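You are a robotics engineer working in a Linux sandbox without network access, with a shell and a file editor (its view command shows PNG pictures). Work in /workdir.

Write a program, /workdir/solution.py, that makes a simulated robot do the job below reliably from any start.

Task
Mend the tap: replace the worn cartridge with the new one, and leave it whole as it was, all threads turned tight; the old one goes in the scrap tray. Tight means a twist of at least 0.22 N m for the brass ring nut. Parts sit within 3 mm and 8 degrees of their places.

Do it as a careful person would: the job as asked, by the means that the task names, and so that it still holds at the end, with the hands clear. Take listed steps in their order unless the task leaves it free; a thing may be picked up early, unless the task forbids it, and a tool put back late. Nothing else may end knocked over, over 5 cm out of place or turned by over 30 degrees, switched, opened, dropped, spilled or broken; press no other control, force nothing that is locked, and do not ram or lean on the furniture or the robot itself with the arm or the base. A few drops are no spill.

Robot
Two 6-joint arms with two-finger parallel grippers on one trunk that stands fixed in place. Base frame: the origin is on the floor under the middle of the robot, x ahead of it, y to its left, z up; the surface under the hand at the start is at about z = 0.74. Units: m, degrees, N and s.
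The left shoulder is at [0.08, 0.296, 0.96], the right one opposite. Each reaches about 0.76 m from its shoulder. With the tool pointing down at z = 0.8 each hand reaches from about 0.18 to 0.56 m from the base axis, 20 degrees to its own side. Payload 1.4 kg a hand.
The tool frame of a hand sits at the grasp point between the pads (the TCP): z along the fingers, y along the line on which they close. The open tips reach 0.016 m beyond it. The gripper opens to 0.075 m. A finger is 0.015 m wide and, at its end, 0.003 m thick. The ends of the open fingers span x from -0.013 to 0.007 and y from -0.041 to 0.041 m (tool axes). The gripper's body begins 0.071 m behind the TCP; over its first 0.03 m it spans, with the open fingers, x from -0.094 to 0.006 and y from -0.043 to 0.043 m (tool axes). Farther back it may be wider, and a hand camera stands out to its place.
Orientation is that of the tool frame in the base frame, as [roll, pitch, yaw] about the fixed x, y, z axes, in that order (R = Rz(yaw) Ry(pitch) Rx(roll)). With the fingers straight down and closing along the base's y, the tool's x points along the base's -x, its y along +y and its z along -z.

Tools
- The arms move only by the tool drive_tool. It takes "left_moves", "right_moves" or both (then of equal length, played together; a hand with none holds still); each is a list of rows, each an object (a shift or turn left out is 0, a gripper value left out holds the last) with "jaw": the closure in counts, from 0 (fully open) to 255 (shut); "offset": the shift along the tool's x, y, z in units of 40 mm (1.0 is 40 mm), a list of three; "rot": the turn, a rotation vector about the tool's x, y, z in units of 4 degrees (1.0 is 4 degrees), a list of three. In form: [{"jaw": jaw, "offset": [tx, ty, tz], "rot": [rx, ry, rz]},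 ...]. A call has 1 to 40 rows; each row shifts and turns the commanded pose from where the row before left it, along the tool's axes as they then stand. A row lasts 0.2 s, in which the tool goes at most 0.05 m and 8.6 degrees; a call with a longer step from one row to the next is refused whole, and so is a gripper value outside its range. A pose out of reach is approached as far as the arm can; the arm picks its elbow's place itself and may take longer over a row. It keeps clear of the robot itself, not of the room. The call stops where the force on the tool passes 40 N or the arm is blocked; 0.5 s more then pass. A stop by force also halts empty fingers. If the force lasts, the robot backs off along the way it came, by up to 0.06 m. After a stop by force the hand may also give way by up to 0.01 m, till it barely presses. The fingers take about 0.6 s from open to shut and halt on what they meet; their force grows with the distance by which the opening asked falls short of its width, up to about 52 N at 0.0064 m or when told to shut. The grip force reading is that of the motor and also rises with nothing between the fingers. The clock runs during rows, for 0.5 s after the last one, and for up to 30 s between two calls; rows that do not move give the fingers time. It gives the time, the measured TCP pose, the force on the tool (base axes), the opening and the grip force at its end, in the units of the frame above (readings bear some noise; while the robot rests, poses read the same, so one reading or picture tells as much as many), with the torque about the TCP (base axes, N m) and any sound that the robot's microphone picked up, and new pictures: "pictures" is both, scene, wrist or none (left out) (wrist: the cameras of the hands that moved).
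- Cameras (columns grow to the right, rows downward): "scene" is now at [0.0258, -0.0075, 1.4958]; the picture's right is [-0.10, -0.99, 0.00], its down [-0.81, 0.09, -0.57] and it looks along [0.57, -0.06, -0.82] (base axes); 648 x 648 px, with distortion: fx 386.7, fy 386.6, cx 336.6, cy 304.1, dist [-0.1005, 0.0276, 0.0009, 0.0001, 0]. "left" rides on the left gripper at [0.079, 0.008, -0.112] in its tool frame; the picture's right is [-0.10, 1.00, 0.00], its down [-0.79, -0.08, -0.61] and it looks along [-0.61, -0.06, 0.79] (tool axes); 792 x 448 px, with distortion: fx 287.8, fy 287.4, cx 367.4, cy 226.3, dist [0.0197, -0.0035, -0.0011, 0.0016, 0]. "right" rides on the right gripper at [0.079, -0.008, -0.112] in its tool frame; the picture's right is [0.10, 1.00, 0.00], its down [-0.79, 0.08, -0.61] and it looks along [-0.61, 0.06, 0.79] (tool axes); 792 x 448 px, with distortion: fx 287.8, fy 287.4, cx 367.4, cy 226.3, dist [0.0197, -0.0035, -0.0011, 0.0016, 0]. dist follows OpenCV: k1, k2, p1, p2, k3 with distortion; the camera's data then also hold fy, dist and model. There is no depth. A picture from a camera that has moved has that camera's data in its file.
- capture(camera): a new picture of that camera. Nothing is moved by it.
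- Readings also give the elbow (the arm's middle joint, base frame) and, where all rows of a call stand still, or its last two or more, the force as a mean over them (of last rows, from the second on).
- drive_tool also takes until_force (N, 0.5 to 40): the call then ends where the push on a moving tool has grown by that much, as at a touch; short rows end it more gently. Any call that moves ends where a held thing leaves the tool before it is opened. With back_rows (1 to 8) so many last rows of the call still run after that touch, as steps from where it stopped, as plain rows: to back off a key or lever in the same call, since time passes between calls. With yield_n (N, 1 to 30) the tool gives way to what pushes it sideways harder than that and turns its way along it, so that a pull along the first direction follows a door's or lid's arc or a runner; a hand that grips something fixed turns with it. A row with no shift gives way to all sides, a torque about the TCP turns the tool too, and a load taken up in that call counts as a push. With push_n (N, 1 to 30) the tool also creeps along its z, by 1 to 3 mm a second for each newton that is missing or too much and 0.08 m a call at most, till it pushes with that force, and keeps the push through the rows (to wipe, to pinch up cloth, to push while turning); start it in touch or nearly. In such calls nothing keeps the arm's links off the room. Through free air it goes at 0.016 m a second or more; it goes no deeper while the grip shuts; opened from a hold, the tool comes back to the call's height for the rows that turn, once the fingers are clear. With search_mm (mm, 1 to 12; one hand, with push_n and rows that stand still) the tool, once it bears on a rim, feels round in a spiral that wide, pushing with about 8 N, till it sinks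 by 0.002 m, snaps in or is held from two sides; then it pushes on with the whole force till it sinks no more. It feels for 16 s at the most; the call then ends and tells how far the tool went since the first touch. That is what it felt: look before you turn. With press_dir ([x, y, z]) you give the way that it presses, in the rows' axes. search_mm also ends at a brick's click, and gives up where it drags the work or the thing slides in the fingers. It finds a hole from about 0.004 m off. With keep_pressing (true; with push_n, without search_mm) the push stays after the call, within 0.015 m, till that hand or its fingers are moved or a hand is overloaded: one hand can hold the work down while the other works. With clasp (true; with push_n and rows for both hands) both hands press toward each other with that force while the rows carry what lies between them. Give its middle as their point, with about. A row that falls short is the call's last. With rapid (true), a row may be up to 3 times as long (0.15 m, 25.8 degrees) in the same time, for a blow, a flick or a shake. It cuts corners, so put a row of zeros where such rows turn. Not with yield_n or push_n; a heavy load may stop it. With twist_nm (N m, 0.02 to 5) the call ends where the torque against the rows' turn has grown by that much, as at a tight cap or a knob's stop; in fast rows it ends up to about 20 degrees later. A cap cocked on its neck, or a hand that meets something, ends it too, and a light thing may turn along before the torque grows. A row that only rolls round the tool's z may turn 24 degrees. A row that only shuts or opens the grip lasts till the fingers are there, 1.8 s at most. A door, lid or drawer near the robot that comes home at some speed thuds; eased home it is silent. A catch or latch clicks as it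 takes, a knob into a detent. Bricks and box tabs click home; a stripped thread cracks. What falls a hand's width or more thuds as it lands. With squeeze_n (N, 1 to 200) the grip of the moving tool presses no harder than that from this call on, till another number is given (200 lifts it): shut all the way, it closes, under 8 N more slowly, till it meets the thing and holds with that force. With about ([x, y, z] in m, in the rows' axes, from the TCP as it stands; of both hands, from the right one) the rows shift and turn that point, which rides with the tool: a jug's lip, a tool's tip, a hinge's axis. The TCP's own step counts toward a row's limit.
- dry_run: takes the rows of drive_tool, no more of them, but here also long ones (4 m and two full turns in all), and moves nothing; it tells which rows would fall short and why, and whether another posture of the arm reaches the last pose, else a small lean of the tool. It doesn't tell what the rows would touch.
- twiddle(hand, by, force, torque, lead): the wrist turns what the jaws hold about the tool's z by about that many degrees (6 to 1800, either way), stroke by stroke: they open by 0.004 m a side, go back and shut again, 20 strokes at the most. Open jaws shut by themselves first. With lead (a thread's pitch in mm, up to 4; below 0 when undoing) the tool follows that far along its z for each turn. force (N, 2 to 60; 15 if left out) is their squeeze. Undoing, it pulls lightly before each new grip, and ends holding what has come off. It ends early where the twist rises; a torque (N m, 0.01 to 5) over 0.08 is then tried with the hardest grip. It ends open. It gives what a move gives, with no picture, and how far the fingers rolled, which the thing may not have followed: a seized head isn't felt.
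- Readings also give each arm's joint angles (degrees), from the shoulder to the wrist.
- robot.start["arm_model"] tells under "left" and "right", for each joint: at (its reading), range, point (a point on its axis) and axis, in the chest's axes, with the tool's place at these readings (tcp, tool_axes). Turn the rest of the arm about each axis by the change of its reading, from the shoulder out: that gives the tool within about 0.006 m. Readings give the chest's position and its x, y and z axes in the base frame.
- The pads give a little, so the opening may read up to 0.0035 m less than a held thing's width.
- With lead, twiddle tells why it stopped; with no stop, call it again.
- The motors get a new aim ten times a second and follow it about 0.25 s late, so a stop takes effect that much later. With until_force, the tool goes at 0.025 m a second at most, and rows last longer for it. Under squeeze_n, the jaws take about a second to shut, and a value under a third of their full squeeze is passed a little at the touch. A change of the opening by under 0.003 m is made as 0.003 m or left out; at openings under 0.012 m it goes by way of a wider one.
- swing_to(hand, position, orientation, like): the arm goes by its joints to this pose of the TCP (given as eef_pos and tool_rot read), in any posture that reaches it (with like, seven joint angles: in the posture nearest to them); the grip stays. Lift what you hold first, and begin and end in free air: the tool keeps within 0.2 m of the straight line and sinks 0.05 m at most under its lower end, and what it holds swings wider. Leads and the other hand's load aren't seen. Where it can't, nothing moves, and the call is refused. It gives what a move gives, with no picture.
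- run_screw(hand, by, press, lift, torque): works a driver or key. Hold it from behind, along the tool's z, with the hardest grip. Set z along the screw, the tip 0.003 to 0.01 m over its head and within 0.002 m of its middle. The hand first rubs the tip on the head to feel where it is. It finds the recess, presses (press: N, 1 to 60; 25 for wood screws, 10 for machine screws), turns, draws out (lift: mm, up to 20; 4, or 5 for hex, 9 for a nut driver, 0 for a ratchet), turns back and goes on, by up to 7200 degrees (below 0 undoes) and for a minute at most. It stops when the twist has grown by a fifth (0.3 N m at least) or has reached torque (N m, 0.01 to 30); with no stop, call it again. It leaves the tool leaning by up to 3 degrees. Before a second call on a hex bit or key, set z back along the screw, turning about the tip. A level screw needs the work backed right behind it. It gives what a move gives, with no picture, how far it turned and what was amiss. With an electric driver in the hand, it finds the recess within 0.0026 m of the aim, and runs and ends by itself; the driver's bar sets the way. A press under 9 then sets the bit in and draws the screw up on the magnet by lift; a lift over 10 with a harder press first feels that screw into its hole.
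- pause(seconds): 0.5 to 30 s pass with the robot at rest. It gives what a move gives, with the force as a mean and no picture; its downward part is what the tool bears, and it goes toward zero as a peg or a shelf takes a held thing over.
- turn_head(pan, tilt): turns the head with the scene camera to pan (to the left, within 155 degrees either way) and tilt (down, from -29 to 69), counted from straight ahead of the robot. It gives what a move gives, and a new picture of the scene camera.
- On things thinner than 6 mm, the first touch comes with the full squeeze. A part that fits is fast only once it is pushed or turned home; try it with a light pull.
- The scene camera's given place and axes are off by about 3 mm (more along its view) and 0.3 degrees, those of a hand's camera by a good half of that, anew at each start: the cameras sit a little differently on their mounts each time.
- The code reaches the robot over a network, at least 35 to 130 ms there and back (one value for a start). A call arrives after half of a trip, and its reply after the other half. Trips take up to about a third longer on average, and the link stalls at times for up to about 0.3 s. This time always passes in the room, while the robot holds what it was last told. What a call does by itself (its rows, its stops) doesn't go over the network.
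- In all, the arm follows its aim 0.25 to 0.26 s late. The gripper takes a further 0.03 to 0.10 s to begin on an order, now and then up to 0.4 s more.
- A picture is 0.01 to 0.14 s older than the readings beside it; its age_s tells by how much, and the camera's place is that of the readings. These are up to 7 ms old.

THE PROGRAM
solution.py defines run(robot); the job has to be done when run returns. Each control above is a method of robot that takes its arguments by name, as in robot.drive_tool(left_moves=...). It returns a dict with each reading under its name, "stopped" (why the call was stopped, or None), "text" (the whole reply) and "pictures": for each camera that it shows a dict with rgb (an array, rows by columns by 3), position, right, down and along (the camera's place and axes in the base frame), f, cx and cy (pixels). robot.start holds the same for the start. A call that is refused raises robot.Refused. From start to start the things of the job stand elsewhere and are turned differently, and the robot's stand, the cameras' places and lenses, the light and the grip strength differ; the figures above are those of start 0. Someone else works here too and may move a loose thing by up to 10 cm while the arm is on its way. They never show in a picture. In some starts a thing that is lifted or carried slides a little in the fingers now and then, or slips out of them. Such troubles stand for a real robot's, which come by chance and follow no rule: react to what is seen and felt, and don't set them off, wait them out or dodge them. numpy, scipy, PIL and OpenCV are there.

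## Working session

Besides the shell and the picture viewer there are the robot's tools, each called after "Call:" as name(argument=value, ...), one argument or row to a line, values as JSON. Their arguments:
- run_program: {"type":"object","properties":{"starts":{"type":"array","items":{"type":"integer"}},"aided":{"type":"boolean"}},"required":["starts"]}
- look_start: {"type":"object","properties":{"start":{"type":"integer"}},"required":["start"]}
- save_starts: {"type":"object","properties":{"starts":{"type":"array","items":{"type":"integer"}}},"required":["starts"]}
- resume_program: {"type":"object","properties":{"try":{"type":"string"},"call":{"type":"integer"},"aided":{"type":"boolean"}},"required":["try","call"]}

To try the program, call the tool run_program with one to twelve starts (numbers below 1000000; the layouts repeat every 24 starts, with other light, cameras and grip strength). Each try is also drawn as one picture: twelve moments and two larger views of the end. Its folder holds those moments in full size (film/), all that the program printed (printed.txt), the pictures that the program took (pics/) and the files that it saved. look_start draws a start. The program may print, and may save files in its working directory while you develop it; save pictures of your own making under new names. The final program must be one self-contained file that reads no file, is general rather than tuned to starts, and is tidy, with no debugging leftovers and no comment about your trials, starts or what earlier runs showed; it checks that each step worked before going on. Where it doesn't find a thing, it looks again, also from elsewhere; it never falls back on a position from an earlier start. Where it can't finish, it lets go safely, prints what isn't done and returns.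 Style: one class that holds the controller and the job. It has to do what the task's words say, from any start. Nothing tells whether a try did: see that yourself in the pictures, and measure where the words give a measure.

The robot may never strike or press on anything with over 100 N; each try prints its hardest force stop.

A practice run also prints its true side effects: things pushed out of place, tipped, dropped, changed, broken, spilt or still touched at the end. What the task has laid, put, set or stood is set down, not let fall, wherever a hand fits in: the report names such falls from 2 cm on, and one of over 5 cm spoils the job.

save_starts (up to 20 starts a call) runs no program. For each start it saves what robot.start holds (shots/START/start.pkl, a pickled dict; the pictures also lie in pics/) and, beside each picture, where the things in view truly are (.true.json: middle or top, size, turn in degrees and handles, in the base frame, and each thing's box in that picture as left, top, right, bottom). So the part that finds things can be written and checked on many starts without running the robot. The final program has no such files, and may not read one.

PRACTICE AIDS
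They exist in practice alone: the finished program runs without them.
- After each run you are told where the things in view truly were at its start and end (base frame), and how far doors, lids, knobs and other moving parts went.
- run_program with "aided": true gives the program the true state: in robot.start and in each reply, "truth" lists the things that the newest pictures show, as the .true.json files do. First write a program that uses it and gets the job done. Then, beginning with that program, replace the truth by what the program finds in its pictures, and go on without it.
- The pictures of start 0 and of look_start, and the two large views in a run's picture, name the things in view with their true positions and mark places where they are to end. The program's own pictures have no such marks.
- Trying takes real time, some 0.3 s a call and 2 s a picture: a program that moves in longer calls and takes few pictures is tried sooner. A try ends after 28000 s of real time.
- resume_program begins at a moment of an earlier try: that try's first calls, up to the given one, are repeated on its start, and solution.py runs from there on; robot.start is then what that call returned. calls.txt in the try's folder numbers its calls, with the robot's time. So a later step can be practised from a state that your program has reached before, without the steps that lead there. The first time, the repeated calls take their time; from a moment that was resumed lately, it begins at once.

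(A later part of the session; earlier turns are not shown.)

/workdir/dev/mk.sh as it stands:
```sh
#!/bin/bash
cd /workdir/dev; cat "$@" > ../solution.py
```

Call:
run_program(
  starts=[64,65,66,67,68,69],
  aided=true,
)

```text
start 64: the program ran to its end; ended at 654 s after 487 calls; force stops 0; side effects: none; picture: runs/039_start64/film.png
truly, at the start (base frame, m): new cartridge middle [0.475, -0.171, 0.773], turned -64.0 degrees; chrome dome middle [0.49, 0.25, 0.832], turned -90.0 degrees; tap lever middle [0.49, 0.218, 0.871], turned -90.0 degrees; scrap tray top [0.442, -0.299, 0.744], turned -80.0 degrees; scrap tray middle [0.442, -0.299, 0.755], turned -80.0 degrees; 60 mm tile wedge middle [0.305, -0.36, 0.746], turned -99.0 degrees
truly, at the end (base frame, m): new cartridge middle [0.488, 0.25, 0.838], turned -90.0 degrees; brass ring nut middle [0.49, 0.25, 0.83], turned 73.0 degrees; chrome dome middle [0.49, 0.25, 0.832], turned -72.0 degrees; tap lever middle [0.49, 0.218, 0.871], turned -90.0 degrees; worn cartridge middle [0.446, -0.292, 0.777], turned 167.0 degrees; scrap tray top [0.442, -0.299, 0.744], turned -80.0 degrees; 60 mm tile wedge middle [0.305, -0.36, 0.746], turned -99.0 degrees
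inject ring nut
#114 Setback while taking the ring nut off: the ring nut slipped out of the fingers
inject worn cartridge
#163 Setback while scrapping the worn cartridge: the worn cartridge slipped out of the fingers
#487 The tap is mended.

start 65: the program ran to its end; ended at 654 s after 495 calls; force stops 0; side effects: none; picture: runs/039_start65/film.png
truly, at the start (base frame, m): new cartridge middle [0.459, 0.117, 0.773], turned 130.0 degrees; chrome dome middle [0.49, 0.25, 0.832], turned -90.0 degrees; tap lever middle [0.49, 0.218, 0.871], turned -90.0 degrees; scrap tray top [0.577, -0.311, 0.744], turned -61.0 degrees; 60 mm tile wedge middle [0.305, -0.36, 0.746], turned -99.0 degrees; scrap tray middle [0.577, -0.311, 0.755], turned -61.0 degrees
truly, at the end (base frame, m): new cartridge middle [0.488, 0.25, 0.838], turned -90.0 degrees; brass ring nut middle [0.49, 0.25, 0.83], turned 76.0 degrees; chrome dome middle [0.49, 0.25, 0.832], turned -60.0 degrees; tap lever middle [0.49, 0.218, 0.871], turned -90.0 degrees; worn cartridge middle [0.577, -0.312, 0.777], turned -151.0 degrees; scrap tray top [0.577, -0.311, 0.744], turned -61.0 degrees; 60 mm tile wedge middle [0.305, -0.36, 0.746], turned -99.0 degrees
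inject ring nut
#131 Setback while taking the ring nut off: the ring nut slipped out of the fingers
#495 The tap is mended.

start 66: the program ran to its end; ended at 807 s after 590 calls; force stops 0; side effects: none; picture: runs/039_start66/film.png
truly, at the start (base frame, m): new cartridge middle [0.539, 0.038, 0.773], turned 75.0 degrees; chrome dome middle [0.49, 0.35, 0.832], turned -90.0 degrees; tap lever middle [0.49, 0.318, 0.871], turned -90.0 degrees; scrap tray top [0.378, -0.091, 0.744], turned -92.0 degrees; 60 mm tile wedge middle [0.305, -0.26, 0.746], turned -99.0 degrees; scrap tray middle [0.378, -0.091, 0.755], turned -92.0 degrees
truly, at the end (base frame, m): new cartridge middle [0.488, 0.35, 0.838], turned -90.0 degrees; brass ring nut middle [0.49, 0.35, 0.83], turned -33.0 degrees; chrome dome middle [0.49, 0.35, 0.832], turned -114.0 degrees; tap lever middle [0.49, 0.318, 0.871], turned -90.0 degrees; worn cartridge middle [0.378, -0.092, 0.777], turned -80.0 degrees; scrap tray top [0.378, -0.091, 0.744], turned -92.0 degrees
inject dome
#70 Setback while taking the dome off: the dome slipped out of the fingers
inject ring nut
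inject new cartridge
#217 Setback while fitting the new cartridge: the new cartridge slipped out of the fingers
#240 Setback while fitting the new cartridge: the fingers missed the new cartridge
#261 Setback while fitting the new cartridge: the new cartridge is no longer where it was
#284 Setback while fitting the new cartridge: the new cartridge is nowhere to be seen
#590 The tap is mended.

start 67: the program ran to its end; ended at 610 s after 424 calls; force stops 0; side effects: none; picture: runs/039_start67/film.png
truly, at the start (base frame, m): new cartridge middle [0.542, 0.05, 0.773], turned 124.0 degrees; chrome dome middle [0.49, 0.25, 0.832], turned -90.0 degrees; tap lever middle [0.49, 0.218, 0.871], turned -90.0 degrees; scrap tray top [0.609, -0.251, 0.744], turned -106.0 degrees; 60 mm tile wedge middle [0.305, -0.36, 0.746], turned -99.0 degrees; scrap tray middle [0.609, -0.251, 0.755], turned -106.0 degrees
truly, at the end (base frame, m): new cartridge middle [0.488, 0.25, 0.838], turned -90.0 degrees; brass ring nut middle [0.49, 0.25, 0.83], turned -29.0 degrees; chrome dome middle [0.49, 0.25, 0.832], turned -68.0 degrees; tap lever middle [0.49, 0.218, 0.871], turned -90.0 degrees; worn cartridge middle [0.61, -0.257, 0.777], turned -14.0 degrees; scrap tray top [0.609, -0.251, 0.744], turned -106.0 degrees; 60 mm tile wedge middle [0.305, -0.36, 0.746], turned -99.0 degrees
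#424 The tap is mended.

start 68: the program ran to its end; ended at 622 s after 406 calls; force stops 0; side effects: none; picture: runs/039_start68/film.png
truly, at the start (base frame, m): new cartridge middle [0.545, -0.018, 0.773], turned 57.0 degrees; chrome dome middle [0.49, 0.2, 0.832], turned -90.0 degrees; tap lever middle [0.49, 0.168, 0.871], turned -90.0 degrees; scrap tray top [0.301, 0.016, 0.744], turned -97.0 degrees; 60 mm tile wedge middle [0.305, -0.41, 0.746], turned -99.0 degrees; scrap tray middle [0.301, 0.016, 0.755], turned -97.0 degrees
truly, at the end (base frame, m): new cartridge middle [0.488, 0.2, 0.838], turned -90.0 degrees; brass ring nut middle [0.49, 0.2, 0.83], turned -29.0 degrees; chrome dome middle [0.856, 0.38, 0.757], turned 93.0 degrees; tap lever middle [0.441, 0.378, 0.757], turned 9.0 degrees; worn cartridge middle [0.31, 0.007, 0.777], turned -47.0 degrees; scrap tray top [0.301, 0.016, 0.744], turned -97.0 degrees; 60 mm tile wedge middle [0.305, -0.41, 0.746], turned -99.0 degrees
inject dome
#50 Setback while taking the dome off: the dome slipped out of the fingers
#150 Setback while taking the worn cartridge off: the worn cartridge slipped out of the fingers
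#162 Setback while taking the worn cartridge off: the fingers missed the worn cartridge
#392 Setback while fitting the dome: no grip suits the dome
#395 Setback while fitting the dome: no grip suits the dome
#397 Setback while fitting the dome: no grip suits the dome
#399 Setback while fitting the dome: no grip suits the dome
#401 Setback while fitting the dome: no grip suits the dome
#403 Setback while fitting the dome: no grip suits the dome
#406 Not done: fitting the dome; fitting the lever

start 69: the program ran to its end; ended at 692 s after 510 calls; force stops 0; side effects: none; picture: runs/039_start69/film.png
truly, at the start (base frame, m): new cartridge middle [0.487, 0.017, 0.773], turned -98.0 degrees; chrome dome middle [0.49, 0.25, 0.832], turned -90.0 degrees; tap lever middle [0.49, 0.218, 0.871], turned -90.0 degrees; scrap tray top [0.396, -0.169, 0.744], turned -13.0 degrees; 60 mm tile wedge middle [0.305, -0.36, 0.746], turned -99.0 degrees; scrap tray middle [0.396, -0.169, 0.755], turned -13.0 degrees
truly, at the end (base frame, m): new cartridge middle [0.488, 0.25, 0.838], turned -90.0 degrees; brass ring nut middle [0.49, 0.25, 0.83], turned 89.0 degrees; chrome dome middle [0.49, 0.25, 0.832], turned -3.0 degrees; tap lever middle [0.488, 0.218, 0.871], turned -93.0 degrees; worn cartridge middle [0.395, -0.168, 0.777], turned -160.0 degrees; scrap tray top [0.396, -0.169, 0.744], turned -13.0 degrees; 60 mm tile wedge middle [0.305, -0.36, 0.746], turned -99.0 degrees
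inject new cartridge
#238 Setback while fitting the new cartridge: the new cartridge slipped out of the fingers
inject ring nut
#300 Setback while fitting the ring nut: the ring nut slipped out of the fingers
#510 The tap is mended.
```

```bash
cd /workdir; ls; wc -l src/*.py; cat src/mk.sh; ls runs 2>/dev/null | tail -20
```

```text
__pycache__
dev
pics
runs
shots
solution.py
src
start0
  119 src/a_geom.py
  139 src/b_shapes.py
  216 src/c_vision.py
  301 src/d_control.py
  242 src/e_look.py
  600 src/f_job.py
   60 src/lib.py
  124 src/z_dbg.py
 1801 total
#!/bin/bash
# mk.sh [final | statefile step layout]
cd /workdir/src
if [ "$1" = final ]; then cat [a-f]_*.py > ../solution.py
else cat [a-f]_*.py z_dbg.py > ../solution.py
  [ -n "$1" ] && sed -i "s#^RESUME=None#RESUME=('/workdir/runs/$1',$2,$3)#" ../solution.py
fi
python3 -m py_compile ../solution.py
[ -n "$DROP" ] && sed -i "s#^DROP=0#DROP=$DROP#; s#^DROP_PARTS=''#DROP_PARTS='$PARTS'#" ../solution.py
true
036_start51
036_start52
036_start53
036_start54
036_start55
036_start56
037_start57
037_start75
038_start58
038_start59
038_start60
038_start61
038_start62
038_start63
039_start64
039_start65
039_start66
039_start67
039_start68
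039_start69
```

```bash
cd /workdir; cat src/f_job.py
```

```text
    # ------------------------------------------------------------ picking and placing

    def seat(self, part):
        """Where a part's foot is on the tap, and the bearing of its lever arm or key there."""
        return self.tap.p + part.seat * UP, self.tap.yaw + (0 if part is self.lever else KEY_SLOT)

    def note_seated(self, part):
        part.p, part.yaw = self.seat(part)
        part.where = "tap"

    def tool_for(self, arm, foot, R):
        """The tool pose that gives the held part this pose."""
        axes = R @ arm.hold[1].T
        return foot - axes @ arm.hold[0], axes

    def grasp(self, arm, part):
        """Shut the fingers on a part at its noted pose, and check that they hold it."""
        self.send(arm, [], opening=0, rest=1)
        if abs(arm.opening - part.width) > 3.5 * MM:
            self.send(arm, [], opening=self.gape(part))
            if part.where == "tap" and self.height_over_seat(part, 0.4) == np.inf:
                part.where = "lost"
            raise RuntimeError(f"the fingers missed the {part.name}")
        p, R = self.tool(arm)
        arm.hold = arm.taken = R.T @ (part.p - p) * [1, 0, 1], R.T @ spin(Z, part.yaw)
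        arm.part = part
        if part.where == "table":
            part.where, self.key_missed = "hand", []

    def release(self, arm, where):
        part = arm.part
        self.relax(arm)
        part.p, R = self.held_pose(arm)
        part.yaw, part.where, arm.part = bearing(R[:, X]), where, None
        self.send(arm, [], opening=self.gape(part))
        if where == "tap":
            self.note_seated(part)
        else:
            part.p[Z] = TABLE

    def lose(self, arm):
        part, arm.part = arm.part, None
        if part.where == "hand":
            part.p, part.where = np.r_[self.tool(arm)[0][:2], TABLE], "lost"
        raise RuntimeError(f"the {part.name} slipped out of the fingers")

    def find(self, arm, item):
        """Find a thing again: from where the hand is (then True is returned), from elsewhere, or by the head.

        What the head finds is a guess, which isn't made twice unless a hand bears it out.
        """
        def seen(radius):
            view = self.snap(arm)
            if arm.part:
                self.sight_held(arm, view)
            if length(self.tool(arm)[0] - self.tap.p) < 0.22:
                self.sight_tap(arm, view)
            return self.sight_thing(view, item, item.p, radius, arm)

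        in_view = seen(0.13)
        if in_view or any(self.go_to_see(arm, item.p, 0.3, turn) and seen(0.22) for turn in (0, 60, -60, 100, -100)):
            item.guesses = []
            return in_view
        for view in self.scene_views():
            for near, radius in ((item.p, 0.3), WORKSPACE):
                if self.sight_thing(view, item, near, radius, doubted=item.guesses):
                    item.guesses.append(item.p)
                    return False
        item.where, item.guesses = "lost", []
        raise RuntimeError(f"the {item.name} is nowhere to be seen")

    def pick(self, arm, part, onward):
        """Take a part from the table; onward() gives the cost of each grip for what is to follow.

        Tells whether it was taken, which it isn't if, seen from near by, no grip suits.
        """
        def grip(height=0.0):
            return grip_place(part, part.p + height * UP, R)

        hovered = None
        for _ in range(6):
            costs = self.pick_costs(arm, part) + onward()
            heading, tilt = self.cheapest(costs + self.shunned)
            R = pointing(heading, tilt)
            if costs.min() > IMPOSSIBLE:
                return False
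            if hovered and length(grip() - hovered[0]) < 0.025 and length(to_vector(R @ hovered[1].T)) < 30:
                break
            hovered = grip(), R
            self.travel(arm, self.reach(arm, grip(HOVER), R), self.gape(part))
            in_view = self.find(arm, part)
        else:
            return False
        self.shunned += 0.3 * np.exp(-(wrap(HEADINGS - heading) / 25) ** 2 - ((TILTS - tilt) / 12) ** 2)
        if not in_view:
            self.travel(arm, self.reach(arm, grip(HOVER), R))
        self.settle(arm, grip(part.bulk[:, 4].max() - part.grip + 0.017), R, 2.5 * MM)
        expected = part.p
        seen = self.sight_thing(self.snap(arm), part, part.p, 0, arm)
        if length(part.p - expected) > 0.01 or not (seen or self.distance(expected + 0.07 * UP, expected) < 0.04):
            self.rise(arm, grip(HOVER)[Z] - TABLE)
            raise RuntimeError(f"the {part.name} is no longer where it was")
        self.settle(arm, grip(), R, 1.5 * MM)
        self.sight_thing(self.snap(arm), part, part.p, 0, arm)
        self.settle(arm, grip(), R)
        self.grasp(arm, part)
        self.shunned = 0
        self.draw_away(arm)
        self.rise(arm, grip(HOVER)[Z] - TABLE)
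        self.sight_held(arm, self.snap(arm))
        return True

    def draw_away(self, arm):
        """Where the held part stands close to something, shift it aside before it is lifted."""
        p, R = self.tool(arm)
        shifts = np.r_[[(0, 0, 4)], drum(10, 4)[::4]] * MM
        room = self.clearance(self.hand_points(arm, arm.opening), p + shifts, R)
        if room[0] < 6 * MM:
            self.glide(arm, p + shifts[np.argmax(room)], R)

    def hold_costs(self, arm, foot, spare=None):
        """The cost of standing the held part at a place, for every heading; and the part's yaws there."""
        yaws = HEADINGS[:, 0] + 90 - bearing(arm.hold[1][Y])
        p, R = self.tool_for(arm, foot, spin(Z, yaws))
        return self.pose_costs(arm, arm.part, p, R, foot if spare is None else spare), yaws

    def set_down(self, arm, foot, yaw):
        """Lower the held part until what is beneath bears it, let go and lift the hand."""
        p, R = self.tool_for(arm, foot, spin(Z, yaw))
        self.settle(arm, p + 12 * MM * UP, R, 2 * MM, tries=3)
        if self.sink(arm, p - 20 * MM * UP, R):
            raise RuntimeError(f"nothing bears the {arm.part.name}")
        self.release(arm, "table")
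        self.rise(arm, p[Z] - TABLE + HOVER)

    def is_bare(self, arm, spot):
        view = self.snap(arm)
        self.sight_held(arm, view)
        pixels = project(view, table_grid(spot, 0.04, 4 * MM))
        return sample(tone(view, "not table"), pixels).mean() < 0.06

    def park(self, arm, taker, facing=None):
        """Stand the held part on a free spot that suits the arm which will take it from there.

        With facing, the part's key is to point that way from the taker's line of reach.
        """
        for _ in range(5):
            spots = self.spots[self.distance(self.spots) > 0.06]
            reach = {a.name: length((spots - a.base)[:, :2]) for a in self.arms}
            effort = (abs(reach[arm.name] - 0.36) + abs(reach[taker.name] - 0.36)
                      + 3 * np.maximum(0.10 - self.distance(spots), 0))
            if taker is arm:
                effort += 0.7 * length(spots - self.tap.p) + 0.5 * np.maximum(0.6 - np.max(list(reach.values()), 0), 0)
            choices = []
            for index in np.argsort(effort)[:90:6]:
                costs, yaws = self.hold_costs(arm, spots[index])
                if facing is not None:
                    costs = costs + 0.03 * np.maximum(abs(wrap(yaws - bearing(spots[index] - taker.base) - facing)) - 20, 0)
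                choices.append((costs.min() + 5 * effort[index], index, yaws[costs.argmin()]))
            cost, index, yaw = min(choices)
            spot = spots[index]
            self.travel(arm, self.reach(arm, *self.tool_for(arm, spot + HOVER * UP, spin(Z, yaw))))
            if self.is_bare(arm, spot):
                return self.set_down(arm, spot, yaw)
            self.spots = self.spots[length(self.spots - spot) > 0.05]
        raise RuntimeError(f"there is no free spot for the {arm.part.name}")

    def use(self, arm):
        """Get the other arm out of the way, and let this one learn its errors if it hasn't yet."""
        for other in self.arms:
            if other is not arm:
                self.go_home(other)
        if not arm.calibrated:
            self.calibrate(arm, 1)

    def fetch(self, part, takers, onward, facing=None):
        """Have one of these arms hold a part with a grip that suits onward(arm).

        Where none can, the part is first moved to a handier spot, by whichever arm gets at it.
        """
        for _ in range(5):
            best = lambda arm: (self.pick_costs(arm, part) + onward(arm)).min()
            taker = min(takers, key=best)
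            if best(taker) < IMPOSSIBLE:
                self.use(taker)
                if self.pick(taker, part, lambda: onward(taker)):
                    return taker
                continue
            taker = min(takers, key=lambda arm: onward(arm).min())
            mover = min(self.arms, key=lambda arm: self.pick_costs(arm, part).min() + 2 * (arm is not taker))
            self.use(mover)
            if self.pick(mover, part, lambda: self.turning_costs(mover, part, facing)):
                self.park(mover, taker, facing)
        raise RuntimeError(f"no grip suits the {part.name}")

    def turning_costs(self, arm, part, facing):
        """What each grip costs for standing a part down again with its key facing a given way."""
        if facing is None:
            return 0
        roll = abs(wrap(HEADINGS - part.yaw + facing))
        return 0.02 * np.maximum(roll - 70, 0) + 1.0 * (abs(np.sin(np.radians(HEADINGS - part.yaw))) > 0.8)

    # ------------------------------------------------------------ work on the tap

    def tap_costs(self, part):
        """What each grip costs for taking a part off the tap or putting it on, as it will point there."""
        foot, yaw = self.seat(part)
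        costs = self.grip_costs(self.main, part, foot, lift=part.clear - part.seat)
        costs += IMPOSSIBLE * (TILTS > 35)
        turn = np.radians(HEADINGS - yaw)
        if part is self.lever:
            return costs + IMPOSSIBLE * ((abs(np.sin(turn)) > 0.6) | (np.cos(turn) < 0)) + abs(np.sin(turn))
        if part is self.new:
            return costs + IMPOSSIBLE * (np.cos(turn) > -0.7) + abs(np.sin(turn))
        if part is self.nut:
            ahead = abs(wrap(HEADINGS[:, 0] - bearing(foot - self.main.base))) < 90
            return costs + self.grip_costs(self.main, part, foot, lift=6 * MM)[ahead].max(0)
        return costs

    def onward_to_tap(self, part):
        """The same costs, counted by the grip on the part as it stands on the table."""
        costs = self.tap_costs(part)
        if not part.period:
            return costs.min(0)
        return np.roll(costs, round(wrap(part.yaw - self.seat(part)[1]) / 10), axis=0)

    def go_over_tap(self, p, R, opening=None):
        """Travel to a pose from which the tap is worked on, and look."""
        arm = self.main
        self.travel(arm, self.reach(arm, p, R), opening)
        self.look(arm)

    def servo(self, p, R, tolerance=1 * MM):
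        """Bring the open hand to a pose at the tap, checking by the plate."""
        for _ in range(3):
            self.settle(self.main, p, R, tolerance)
            if self.look(self.main) and length(self.tool(self.main)[0] - p) < 1.5 * tolerance:
                return
        if length(self.tool(self.main)[0] - p) > 5 * MM:
            raise RuntimeError("the hand can't be brought to the tap")

    def pull_off(self, part):
        """Take hold of a push-fitted part and pull, harder and harder, till it comes off."""
        arm = self.main
        R = pointing(*self.cheapest(self.tap_costs(part)))
        p = grip_place(part, part.p, R)
        self.go_over_tap(self.tap.p + OVER_TAP * UP, R, self.gape(part))
        self.servo(p, R)
        self.grasp(arm, part)
        self.look(arm)
        for newtons in (8, 12, 15, 18, 21, 24, 27, 31, 35, 39):
            self.push(arm, -newtons)
            if self.tool(arm)[0][Z] > p[Z] + 12 * MM:
                return self.lift_clear(p, R)
        self.release(arm, "tap")
        raise RuntimeError(f"the {part.name} doesn't come off")

    def lift_clear(self, p, R):
        """Lift the held part, now free, off the tap; p and R are the tool's pose at the seat."""
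        arm = self.main
        arm.part.where = "hand"
        self.relax(arm)
        self.glide(arm, p + (arm.part.clear - arm.part.seat + 8 * MM) * UP, R, stride=0.012)
        self.look(arm)

    def nut_foot(self):
        return self.tap.p + (self.nut.seat + THREAD_PITCH * self.nut_undone / 360) * UP

    def nut_pose(self, heading, tilt):
        R = pointing(heading, tilt)
        return grip_place(self.nut, self.nut_foot(), R), R

    def wind(self, start, end, tilt, turn=7.8, **options):
        """Turn the hand about the tap's axis from one heading to another."""
        arm = self.main
        path = [arm.q] + [self.reach(arm, *self.nut_pose(heading, tilt)) for heading in np.linspace(start, end, 30)[1:]]
        self.follow(arm, self.paced(arm, np.array(path), 0.01, turn), free=not arm.part, **options)

    def heading(self, arm):
        """The hand's heading, counted within half a turn of the arm's swing."""
        return arm.q[0] + wrap(bearing(self.tool(arm)[1][:, Y]) - 90 - arm.q[0])

    def stroke_ends(self):
        swing = bearing(self.tap.p - self.main.base)
        return swing - 95, swing + 95

    def grip_nut(self, heading):
        """Take hold of the nut on its thread with the hand at this heading; returns the hand's tilt."""
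        arm, nut = self.main, self.nut
        tilt = self.cheapest(self.tap_costs(nut))[1]
        p, R = self.nut_pose(heading, tilt)
        if length(self.tool(arm)[0] - p) > 0.015:
            self.go_over_tap(self.tap.p + OVER_TAP * UP, R, OPEN)
            self.settle(arm, p, R, 2 * MM)
        else:
            self.wind(self.heading(arm), heading, tilt)
        self.look(arm)
        self.settle(arm, p, R, 1.5 * MM, tries=3)
        nut.p = self.nut_foot()
        self.grasp(arm, nut)
        return tilt

    def nut_lifts(self):
        """Pull lightly at the held nut and, if it is free of its thread, lift it off."""
        arm = self.main
        p, R = self.tool(arm)
        for newtons in (7, 12):
            self.push(arm, -newtons)
            if self.tool(arm)[0][Z] > p[Z] + 4 * MM:
                self.nut_undone = THREAD_LENGTH
                self.lift_clear(p, R)
                return True
        return False

    def unscrew(self):
        """Undo the ring nut stroke by stroke, till a light pull lifts it."""
        arm = self.main
        low, high = self.stroke_ends()
        for _ in range(12):
            self.wind(low, high, self.grip_nut(low))
            self.nut_undone = min(self.nut_undone + self.heading(arm) - low, THREAD_LENGTH)
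            if self.nut_undone > THREAD_LENGTH / 2 and self.nut_lifts():
                return
            self.release(arm, "tap")
        raise RuntimeError("the ring nut doesn't come off")

    def align(self, foot, R):
        """Bring the held part to a pose over the tap, by pictures of it and the plate together."""
        arm = self.main
        seen = []
        for _ in range(4):
            self.settle(arm, *self.tool_for(arm, foot, R), 0.7 * MM, tries=4)
            seen.append(self.look(arm))
            error = difference(*self.held_pose(arm), foot, R)
            if seen[-1] and length(error[:3] * [1, 1, 0.3]) < 0.9 * MM:
                break
        if not any(seen):
            raise RuntimeError(f"the {arm.part.name} can't be seen in the fingers")
        if length(error[:2]) > 7 * MM or length(error[3:5]) > 4:
            raise RuntimeError(f"this grip doesn't bring the {arm.part.name} over the tap")

    def wiggle(self, place, R):
        """Bear lightly on the held part, twist it to and fro, and lead it round a place in a spiral."""
        arm = self.main
        foot = np.r_[place[:2], self.held_pose(arm)[0][Z]]
        u = np.linspace(0, 1, 25)[1:]
        feet = foot + apply(spin(Z, 900 * u), np.outer(np.sin(np.pi * u), [2.5 * MM, 0, 0]))
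        turns = spin(Z, (6 if arm.part.period else 10) * np.sin(6 * np.pi * u)) @ R
        self.follow(arm, [self.reach(arm, *self.tool_for(arm, *pose)) for pose in zip(feet, turns)], free=False, load=4)

    def offer(self, part, depth):
        """Lower the held part onto the tap till its foot is at this height, feeling round if it stalls.

        Returns the tool's pose for the part on its seat.
        """
        arm = self.main
        foot, yaw = self.seat(part)
        if not part.period:
            costs, yaws = self.hold_costs(arm, foot + (part.clear - part.seat - 0.03) * UP)
            aside = abs(wrap(HEADINGS[:, 0] - self.stroke_ends()[1])) if part is self.nut else 0
            yaw = yaws[np.argmin(costs + 0.02 * aside)]
        self.go_over_tap(*self.tool_for(arm, self.tap.p + (part.clear + 0.015) * UP, spin(Z, yaw)))
        self.settle(arm, *self.tool_for(arm, self.tap.p + part.clear * UP, spin(Z, yaw)), 2 * MM)
        for ahead, aside, twist in OFFERS:
            place = self.tap.p + spin(Z, self.heading(arm)) @ [ahead * MM, aside * MM, 0]
            R = spin(Z, yaw + twist)
            self.align(place + (part.rim + 5 * MM) * UP, R)
            for wiggles in range(3):
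                if wiggles:
                    self.wiggle(place, R)
                if self.sink(arm, *self.tool_for(arm, place + depth * UP, R)):
                    return self.tool_for(arm, place + part.seat * UP, R)
            self.relax(arm)
        self.lift_clear(*self.tool_for(arm, foot, spin(Z, yaw)))
        raise RuntimeError(f"the {part.name} doesn't go on")

    def press(self):
        """Bear down harder and harder, till something snaps home."""
        arm = self.main
        for newtons in (10, 15, 19, 23, 27):
            if "snap" not in arm.heard:
                self.push(arm, newtons)

    def is_home(self, part):
        """The dome and the lever snap home; the cartridge, which doesn't, is judged by its height."""
        return "snap" in self.main.heard if part is not self.new else abs(self.height_over_seat(part)) < 4.5 * MM

    def push_on(self, part):
        """Fit the held part and press it down with the fingers that hold it."""
        arm = self.main
        arm.heard = ""
        p, R = self.offer(part, part.seat + 8 * MM)
        part.where = "tap"
        self.sink(arm, p, R)
        self.press()
        self.release(arm, "tap")

    def press_on_top(self, part):
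        """Press a part that sits on the tap home with the fingertips."""
        arm = self.main
        R = pointing(*self.cheapest(self.tap_costs(part)))
        p = self.seat(part)[0] + part.crown * UP - R @ FINGERTIPS
        self.rise(arm, OVER_TAP)
        self.go_over_tap(self.tap.p + OVER_TAP * UP, R, part.hole)
        self.servo(p + 15 * MM * UP, R)
        self.sink(arm, p - 5 * MM * UP, R)
        self.press()
        if "snap" not in arm.heard:
            self.send(arm, [], rest=15, push_n=30)
        self.relax(arm)
        self.rise(arm, OVER_TAP)
        self.send(arm, [], opening=self.gape(part))

    def tighten(self):
        """Turn the held nut on by small steps; tells whether it got tight."""
        arm = self.main
        for _ in range(12):
            self.send(arm, [arm.aim + [0, 0, 0, 0, 0, 1.2]], rest=2)
            if arm.wrench[5] > TIGHT:
                return True
        return False

    def turn_down(self, tilt):
        """Give the held nut one stroke down its thread; tells whether it got tight."""
        arm = self.main
        start = self.heading(arm)
        self.wind(start, self.stroke_ends()[0], tilt, 7.8 if self.nut_undone > 350 else 4.5, twist_nm=0.25)
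        self.nut_undone = max(self.nut_undone - (start - self.heading(arm)), 0)
        return (arm.stopped or arm.wrench[5] > 0.2) and self.tighten()

    def start_nut(self):
        """Set the held ring nut on its thread and turn it till it has caught."""
        arm, nut = self.main, self.nut
        for _ in range(3):
            self.nut_undone = THREAD_LENGTH
            p, R = self.offer(nut, nut.seat + 10 * MM)
            self.wiggle(self.tap.p, R @ arm.hold[1])
            self.sink(arm, p - 5 * MM * UP, R)
            nut.where = "tap"
            self.turn_down(tilt_of(R))
            if not self.nut_lifts():
                return self.release(arm, "tap")
        raise RuntimeError("the ring nut doesn't catch its thread")

    def screw_down(self):
        """Turn the ring nut down its thread till it is tight; tells whether it then sits on its seat."""
        for _ in range(14):
            tilt = self.grip_nut(self.stroke_ends()[1])
            tight = self.turn_down(tilt)
            self.release(self.main, "tap")
            if tight:
                return self.nut_undone < 0.4 * THREAD_LENGTH and abs(self.height_over_seat(self.nut)) < 3 * MM
        return False

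    # ------------------------------------------------------------ the job

    def take_off(self, part):
        if part.where == "tap":
            self.unscrew() if part is self.nut else self.pull_off(part)
        if part.where == "hand" and part is not self.worn:
            self.park(self.main, self.main)

    def scrap(self, part):
        """Stand a part in the tray, passing it to the other arm by way of the table if need be."""
        def spots():
            return self.tray.p + block((0, -0.022, 0.022), (0,), (self.tray.floor,)) @ spin(Z, self.tray.yaw).T

        def onward(arm):
            return np.min([self.grip_costs(arm, part, spot, spare=self.tray.p) for spot in spots()], axis=(0, 1))

        looked = False
        for _ in range(8):
            if part.where == "table" and covers(self.tray, part.p):
                return
            arm = next((arm for arm in self.arms if arm.part is part), None) or self.fetch(part, self.arms, onward)
            costs, yaws = map(np.array, zip(*(self.hold_costs(arm, spot, self.tray.p) for spot in spots())))
            best = np.unravel_index(np.argmin(costs + [[0], [0.3], [0.3]]), costs.shape)
            spot, yaw = spots()[best[0]], yaws[best]
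            if costs[best] > IMPOSSIBLE:
                self.park(arm, min(self.arms, key=lambda arm: onward(arm).min()))
                looked = False
            elif looked and length((self.held_pose(arm)[0] - spot)[:2]) < 0.03:
                self.set_down(arm, spot, yaw)
                self.find(arm, self.tray)
                self.find(arm, part)
                looked = False
            else:
                self.travel(arm, self.reach(arm, *self.tool_for(arm, spot + HOVER * UP, spin(Z, yaw))))
                self.find(arm, self.tray)
                looked = True
        raise RuntimeError("the hand doesn't get over the tray")

    def put_on(self, part):
        """Fit a part and make sure that it is home; one that isn't comes off again."""
        if part.where == "table":
            facing = {self.new.name: 180, self.lever.name: 0}.get(part.name)
            self.fetch(part, [self.main], lambda arm: self.onward_to_tap(part), facing)
        if part.where == "hand":
            self.start_nut() if part is self.nut else self.push_on(part)
        if part is self.nut:
            home = self.screw_down()
        elif not (home := self.is_home(part)):
            self.press_on_top(part)
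            home = self.is_home(part)
        if not home:
            self.take_off(part)
            raise RuntimeError(f"the {part.name} didn't go home")
        self.rise(self.main, OVER_TAP)

    def let_go(self):
        """Empty the hands, safely, and lift them clear of the things."""
        for arm in self.arms:
            if arm.part and arm.part.where == "tap":
                self.release(arm, "tap")
            if not arm.part:
                self.send(arm, [], opening=max(arm.opening, 58 * MM))
            self.rise(arm, OVER_TAP)
            if arm.part:
                self.park(arm, arm)

    def retrieve_all(self):
        for item in (self.tray, *self.parts):
            if item.where == "lost" or item is self.new and item.lying:
                self.retrieve(item)

    def recover(self):
        self.let_go()
        self.retrieve_all()

    def retrieve(self, item):
        """Find a lost thing. Take it off the tap if it has fallen onto it; stand the new cartridge up if it lies."""
        arm = min(self.arms, key=lambda arm: length(self.tool(arm)[0] - item.p))
        if item is not self.tray and length((item.p - self.tap.p)[:2]) < 0.04 and not item.lying:
            self.go_over_tap(self.tap.p + OVER_TAP * UP, pointing(*self.cheapest(self.tap_costs(item))), OPEN)
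            height = self.height_over_seat(item, 0.4)
            if height < np.inf:
                self.note_seated(item)
                item.p[Z] += height
                self.pull_off(item)
                return self.park(self.main, self.main)
        self.find(arm, item)
        item.where = "table"
        if item is self.new and item.lying:
            self.stand_up(item)

    def stand_up(self, part):
        """Take a lying part steeply from its top end, and set it down so nearly upright that it drops onto its foot."""
        def onward(arm):
            return IMPOSSIBLE * ((TILTS < 45) | (np.cos(np.radians(HEADINGS - part.yaw)) > 0))

        arm = self.fetch(part, self.arms, onward, facing=180)
        middle, axes = arm.hold[0] + arm.hold[1] @ (part.waist * UP), arm.hold[1] @ spin(Y, 70)
        vars(part).update(part.stances[0])
        arm.hold = arm.taken = middle - axes @ (part.waist * UP), axes
        self.park(arm, self.main)

    def steps(self):
        """The job as a list of (name, method, arguments)."""
        steps = [("finding the things", self.survey), ("measuring the arm's errors", self.get_ready)]
        steps += [(f"taking the {part.name} off", self.take_off, part) for part in (self.lever, self.dome, self.nut, self.worn)]
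        steps += [("scrapping the worn cartridge", self.scrap, self.worn)]
        steps += [(f"fitting the {part.name}", self.put_on, part) for part in (self.new, self.nut, self.dome, self.lever)]
        return steps + [("getting the hands clear", self.withdraw)]

    def get_ready(self):
        if not self.calibrate(self.main, 3):
            raise RuntimeError("the tap doesn't show in the hand's camera")
        self.retrieve_all()

    def withdraw(self):
        for arm in self.arms:
            self.go_home(arm)

    def attempt(self, name, method, *arguments, remedy=None):
        """Do one step, again after each setback and its remedy; tells whether it got done."""
        for setbacks in range(PATIENCE):
            try:
                if setbacks and remedy:
                    remedy()
                method(*arguments)
                return True
            except (RuntimeError, self.robot.Refused) as error:
                print(f"Setback while {name}: {error}")
        return False

    def mend(self):
        steps = self.steps()
        while steps and self.attempt(*steps[0], remedy=self.recover):
            steps.pop(0)
        if steps:
            self.attempt("letting go", self.let_go)
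            self.attempt("getting the hands clear", self.withdraw)
            print("Not done: " + "; ".join(step[0] for step in steps[:-1] or steps))
        else:
            print("The tap is mended.")


def run(robot):
    TapMender(robot).mend()
```

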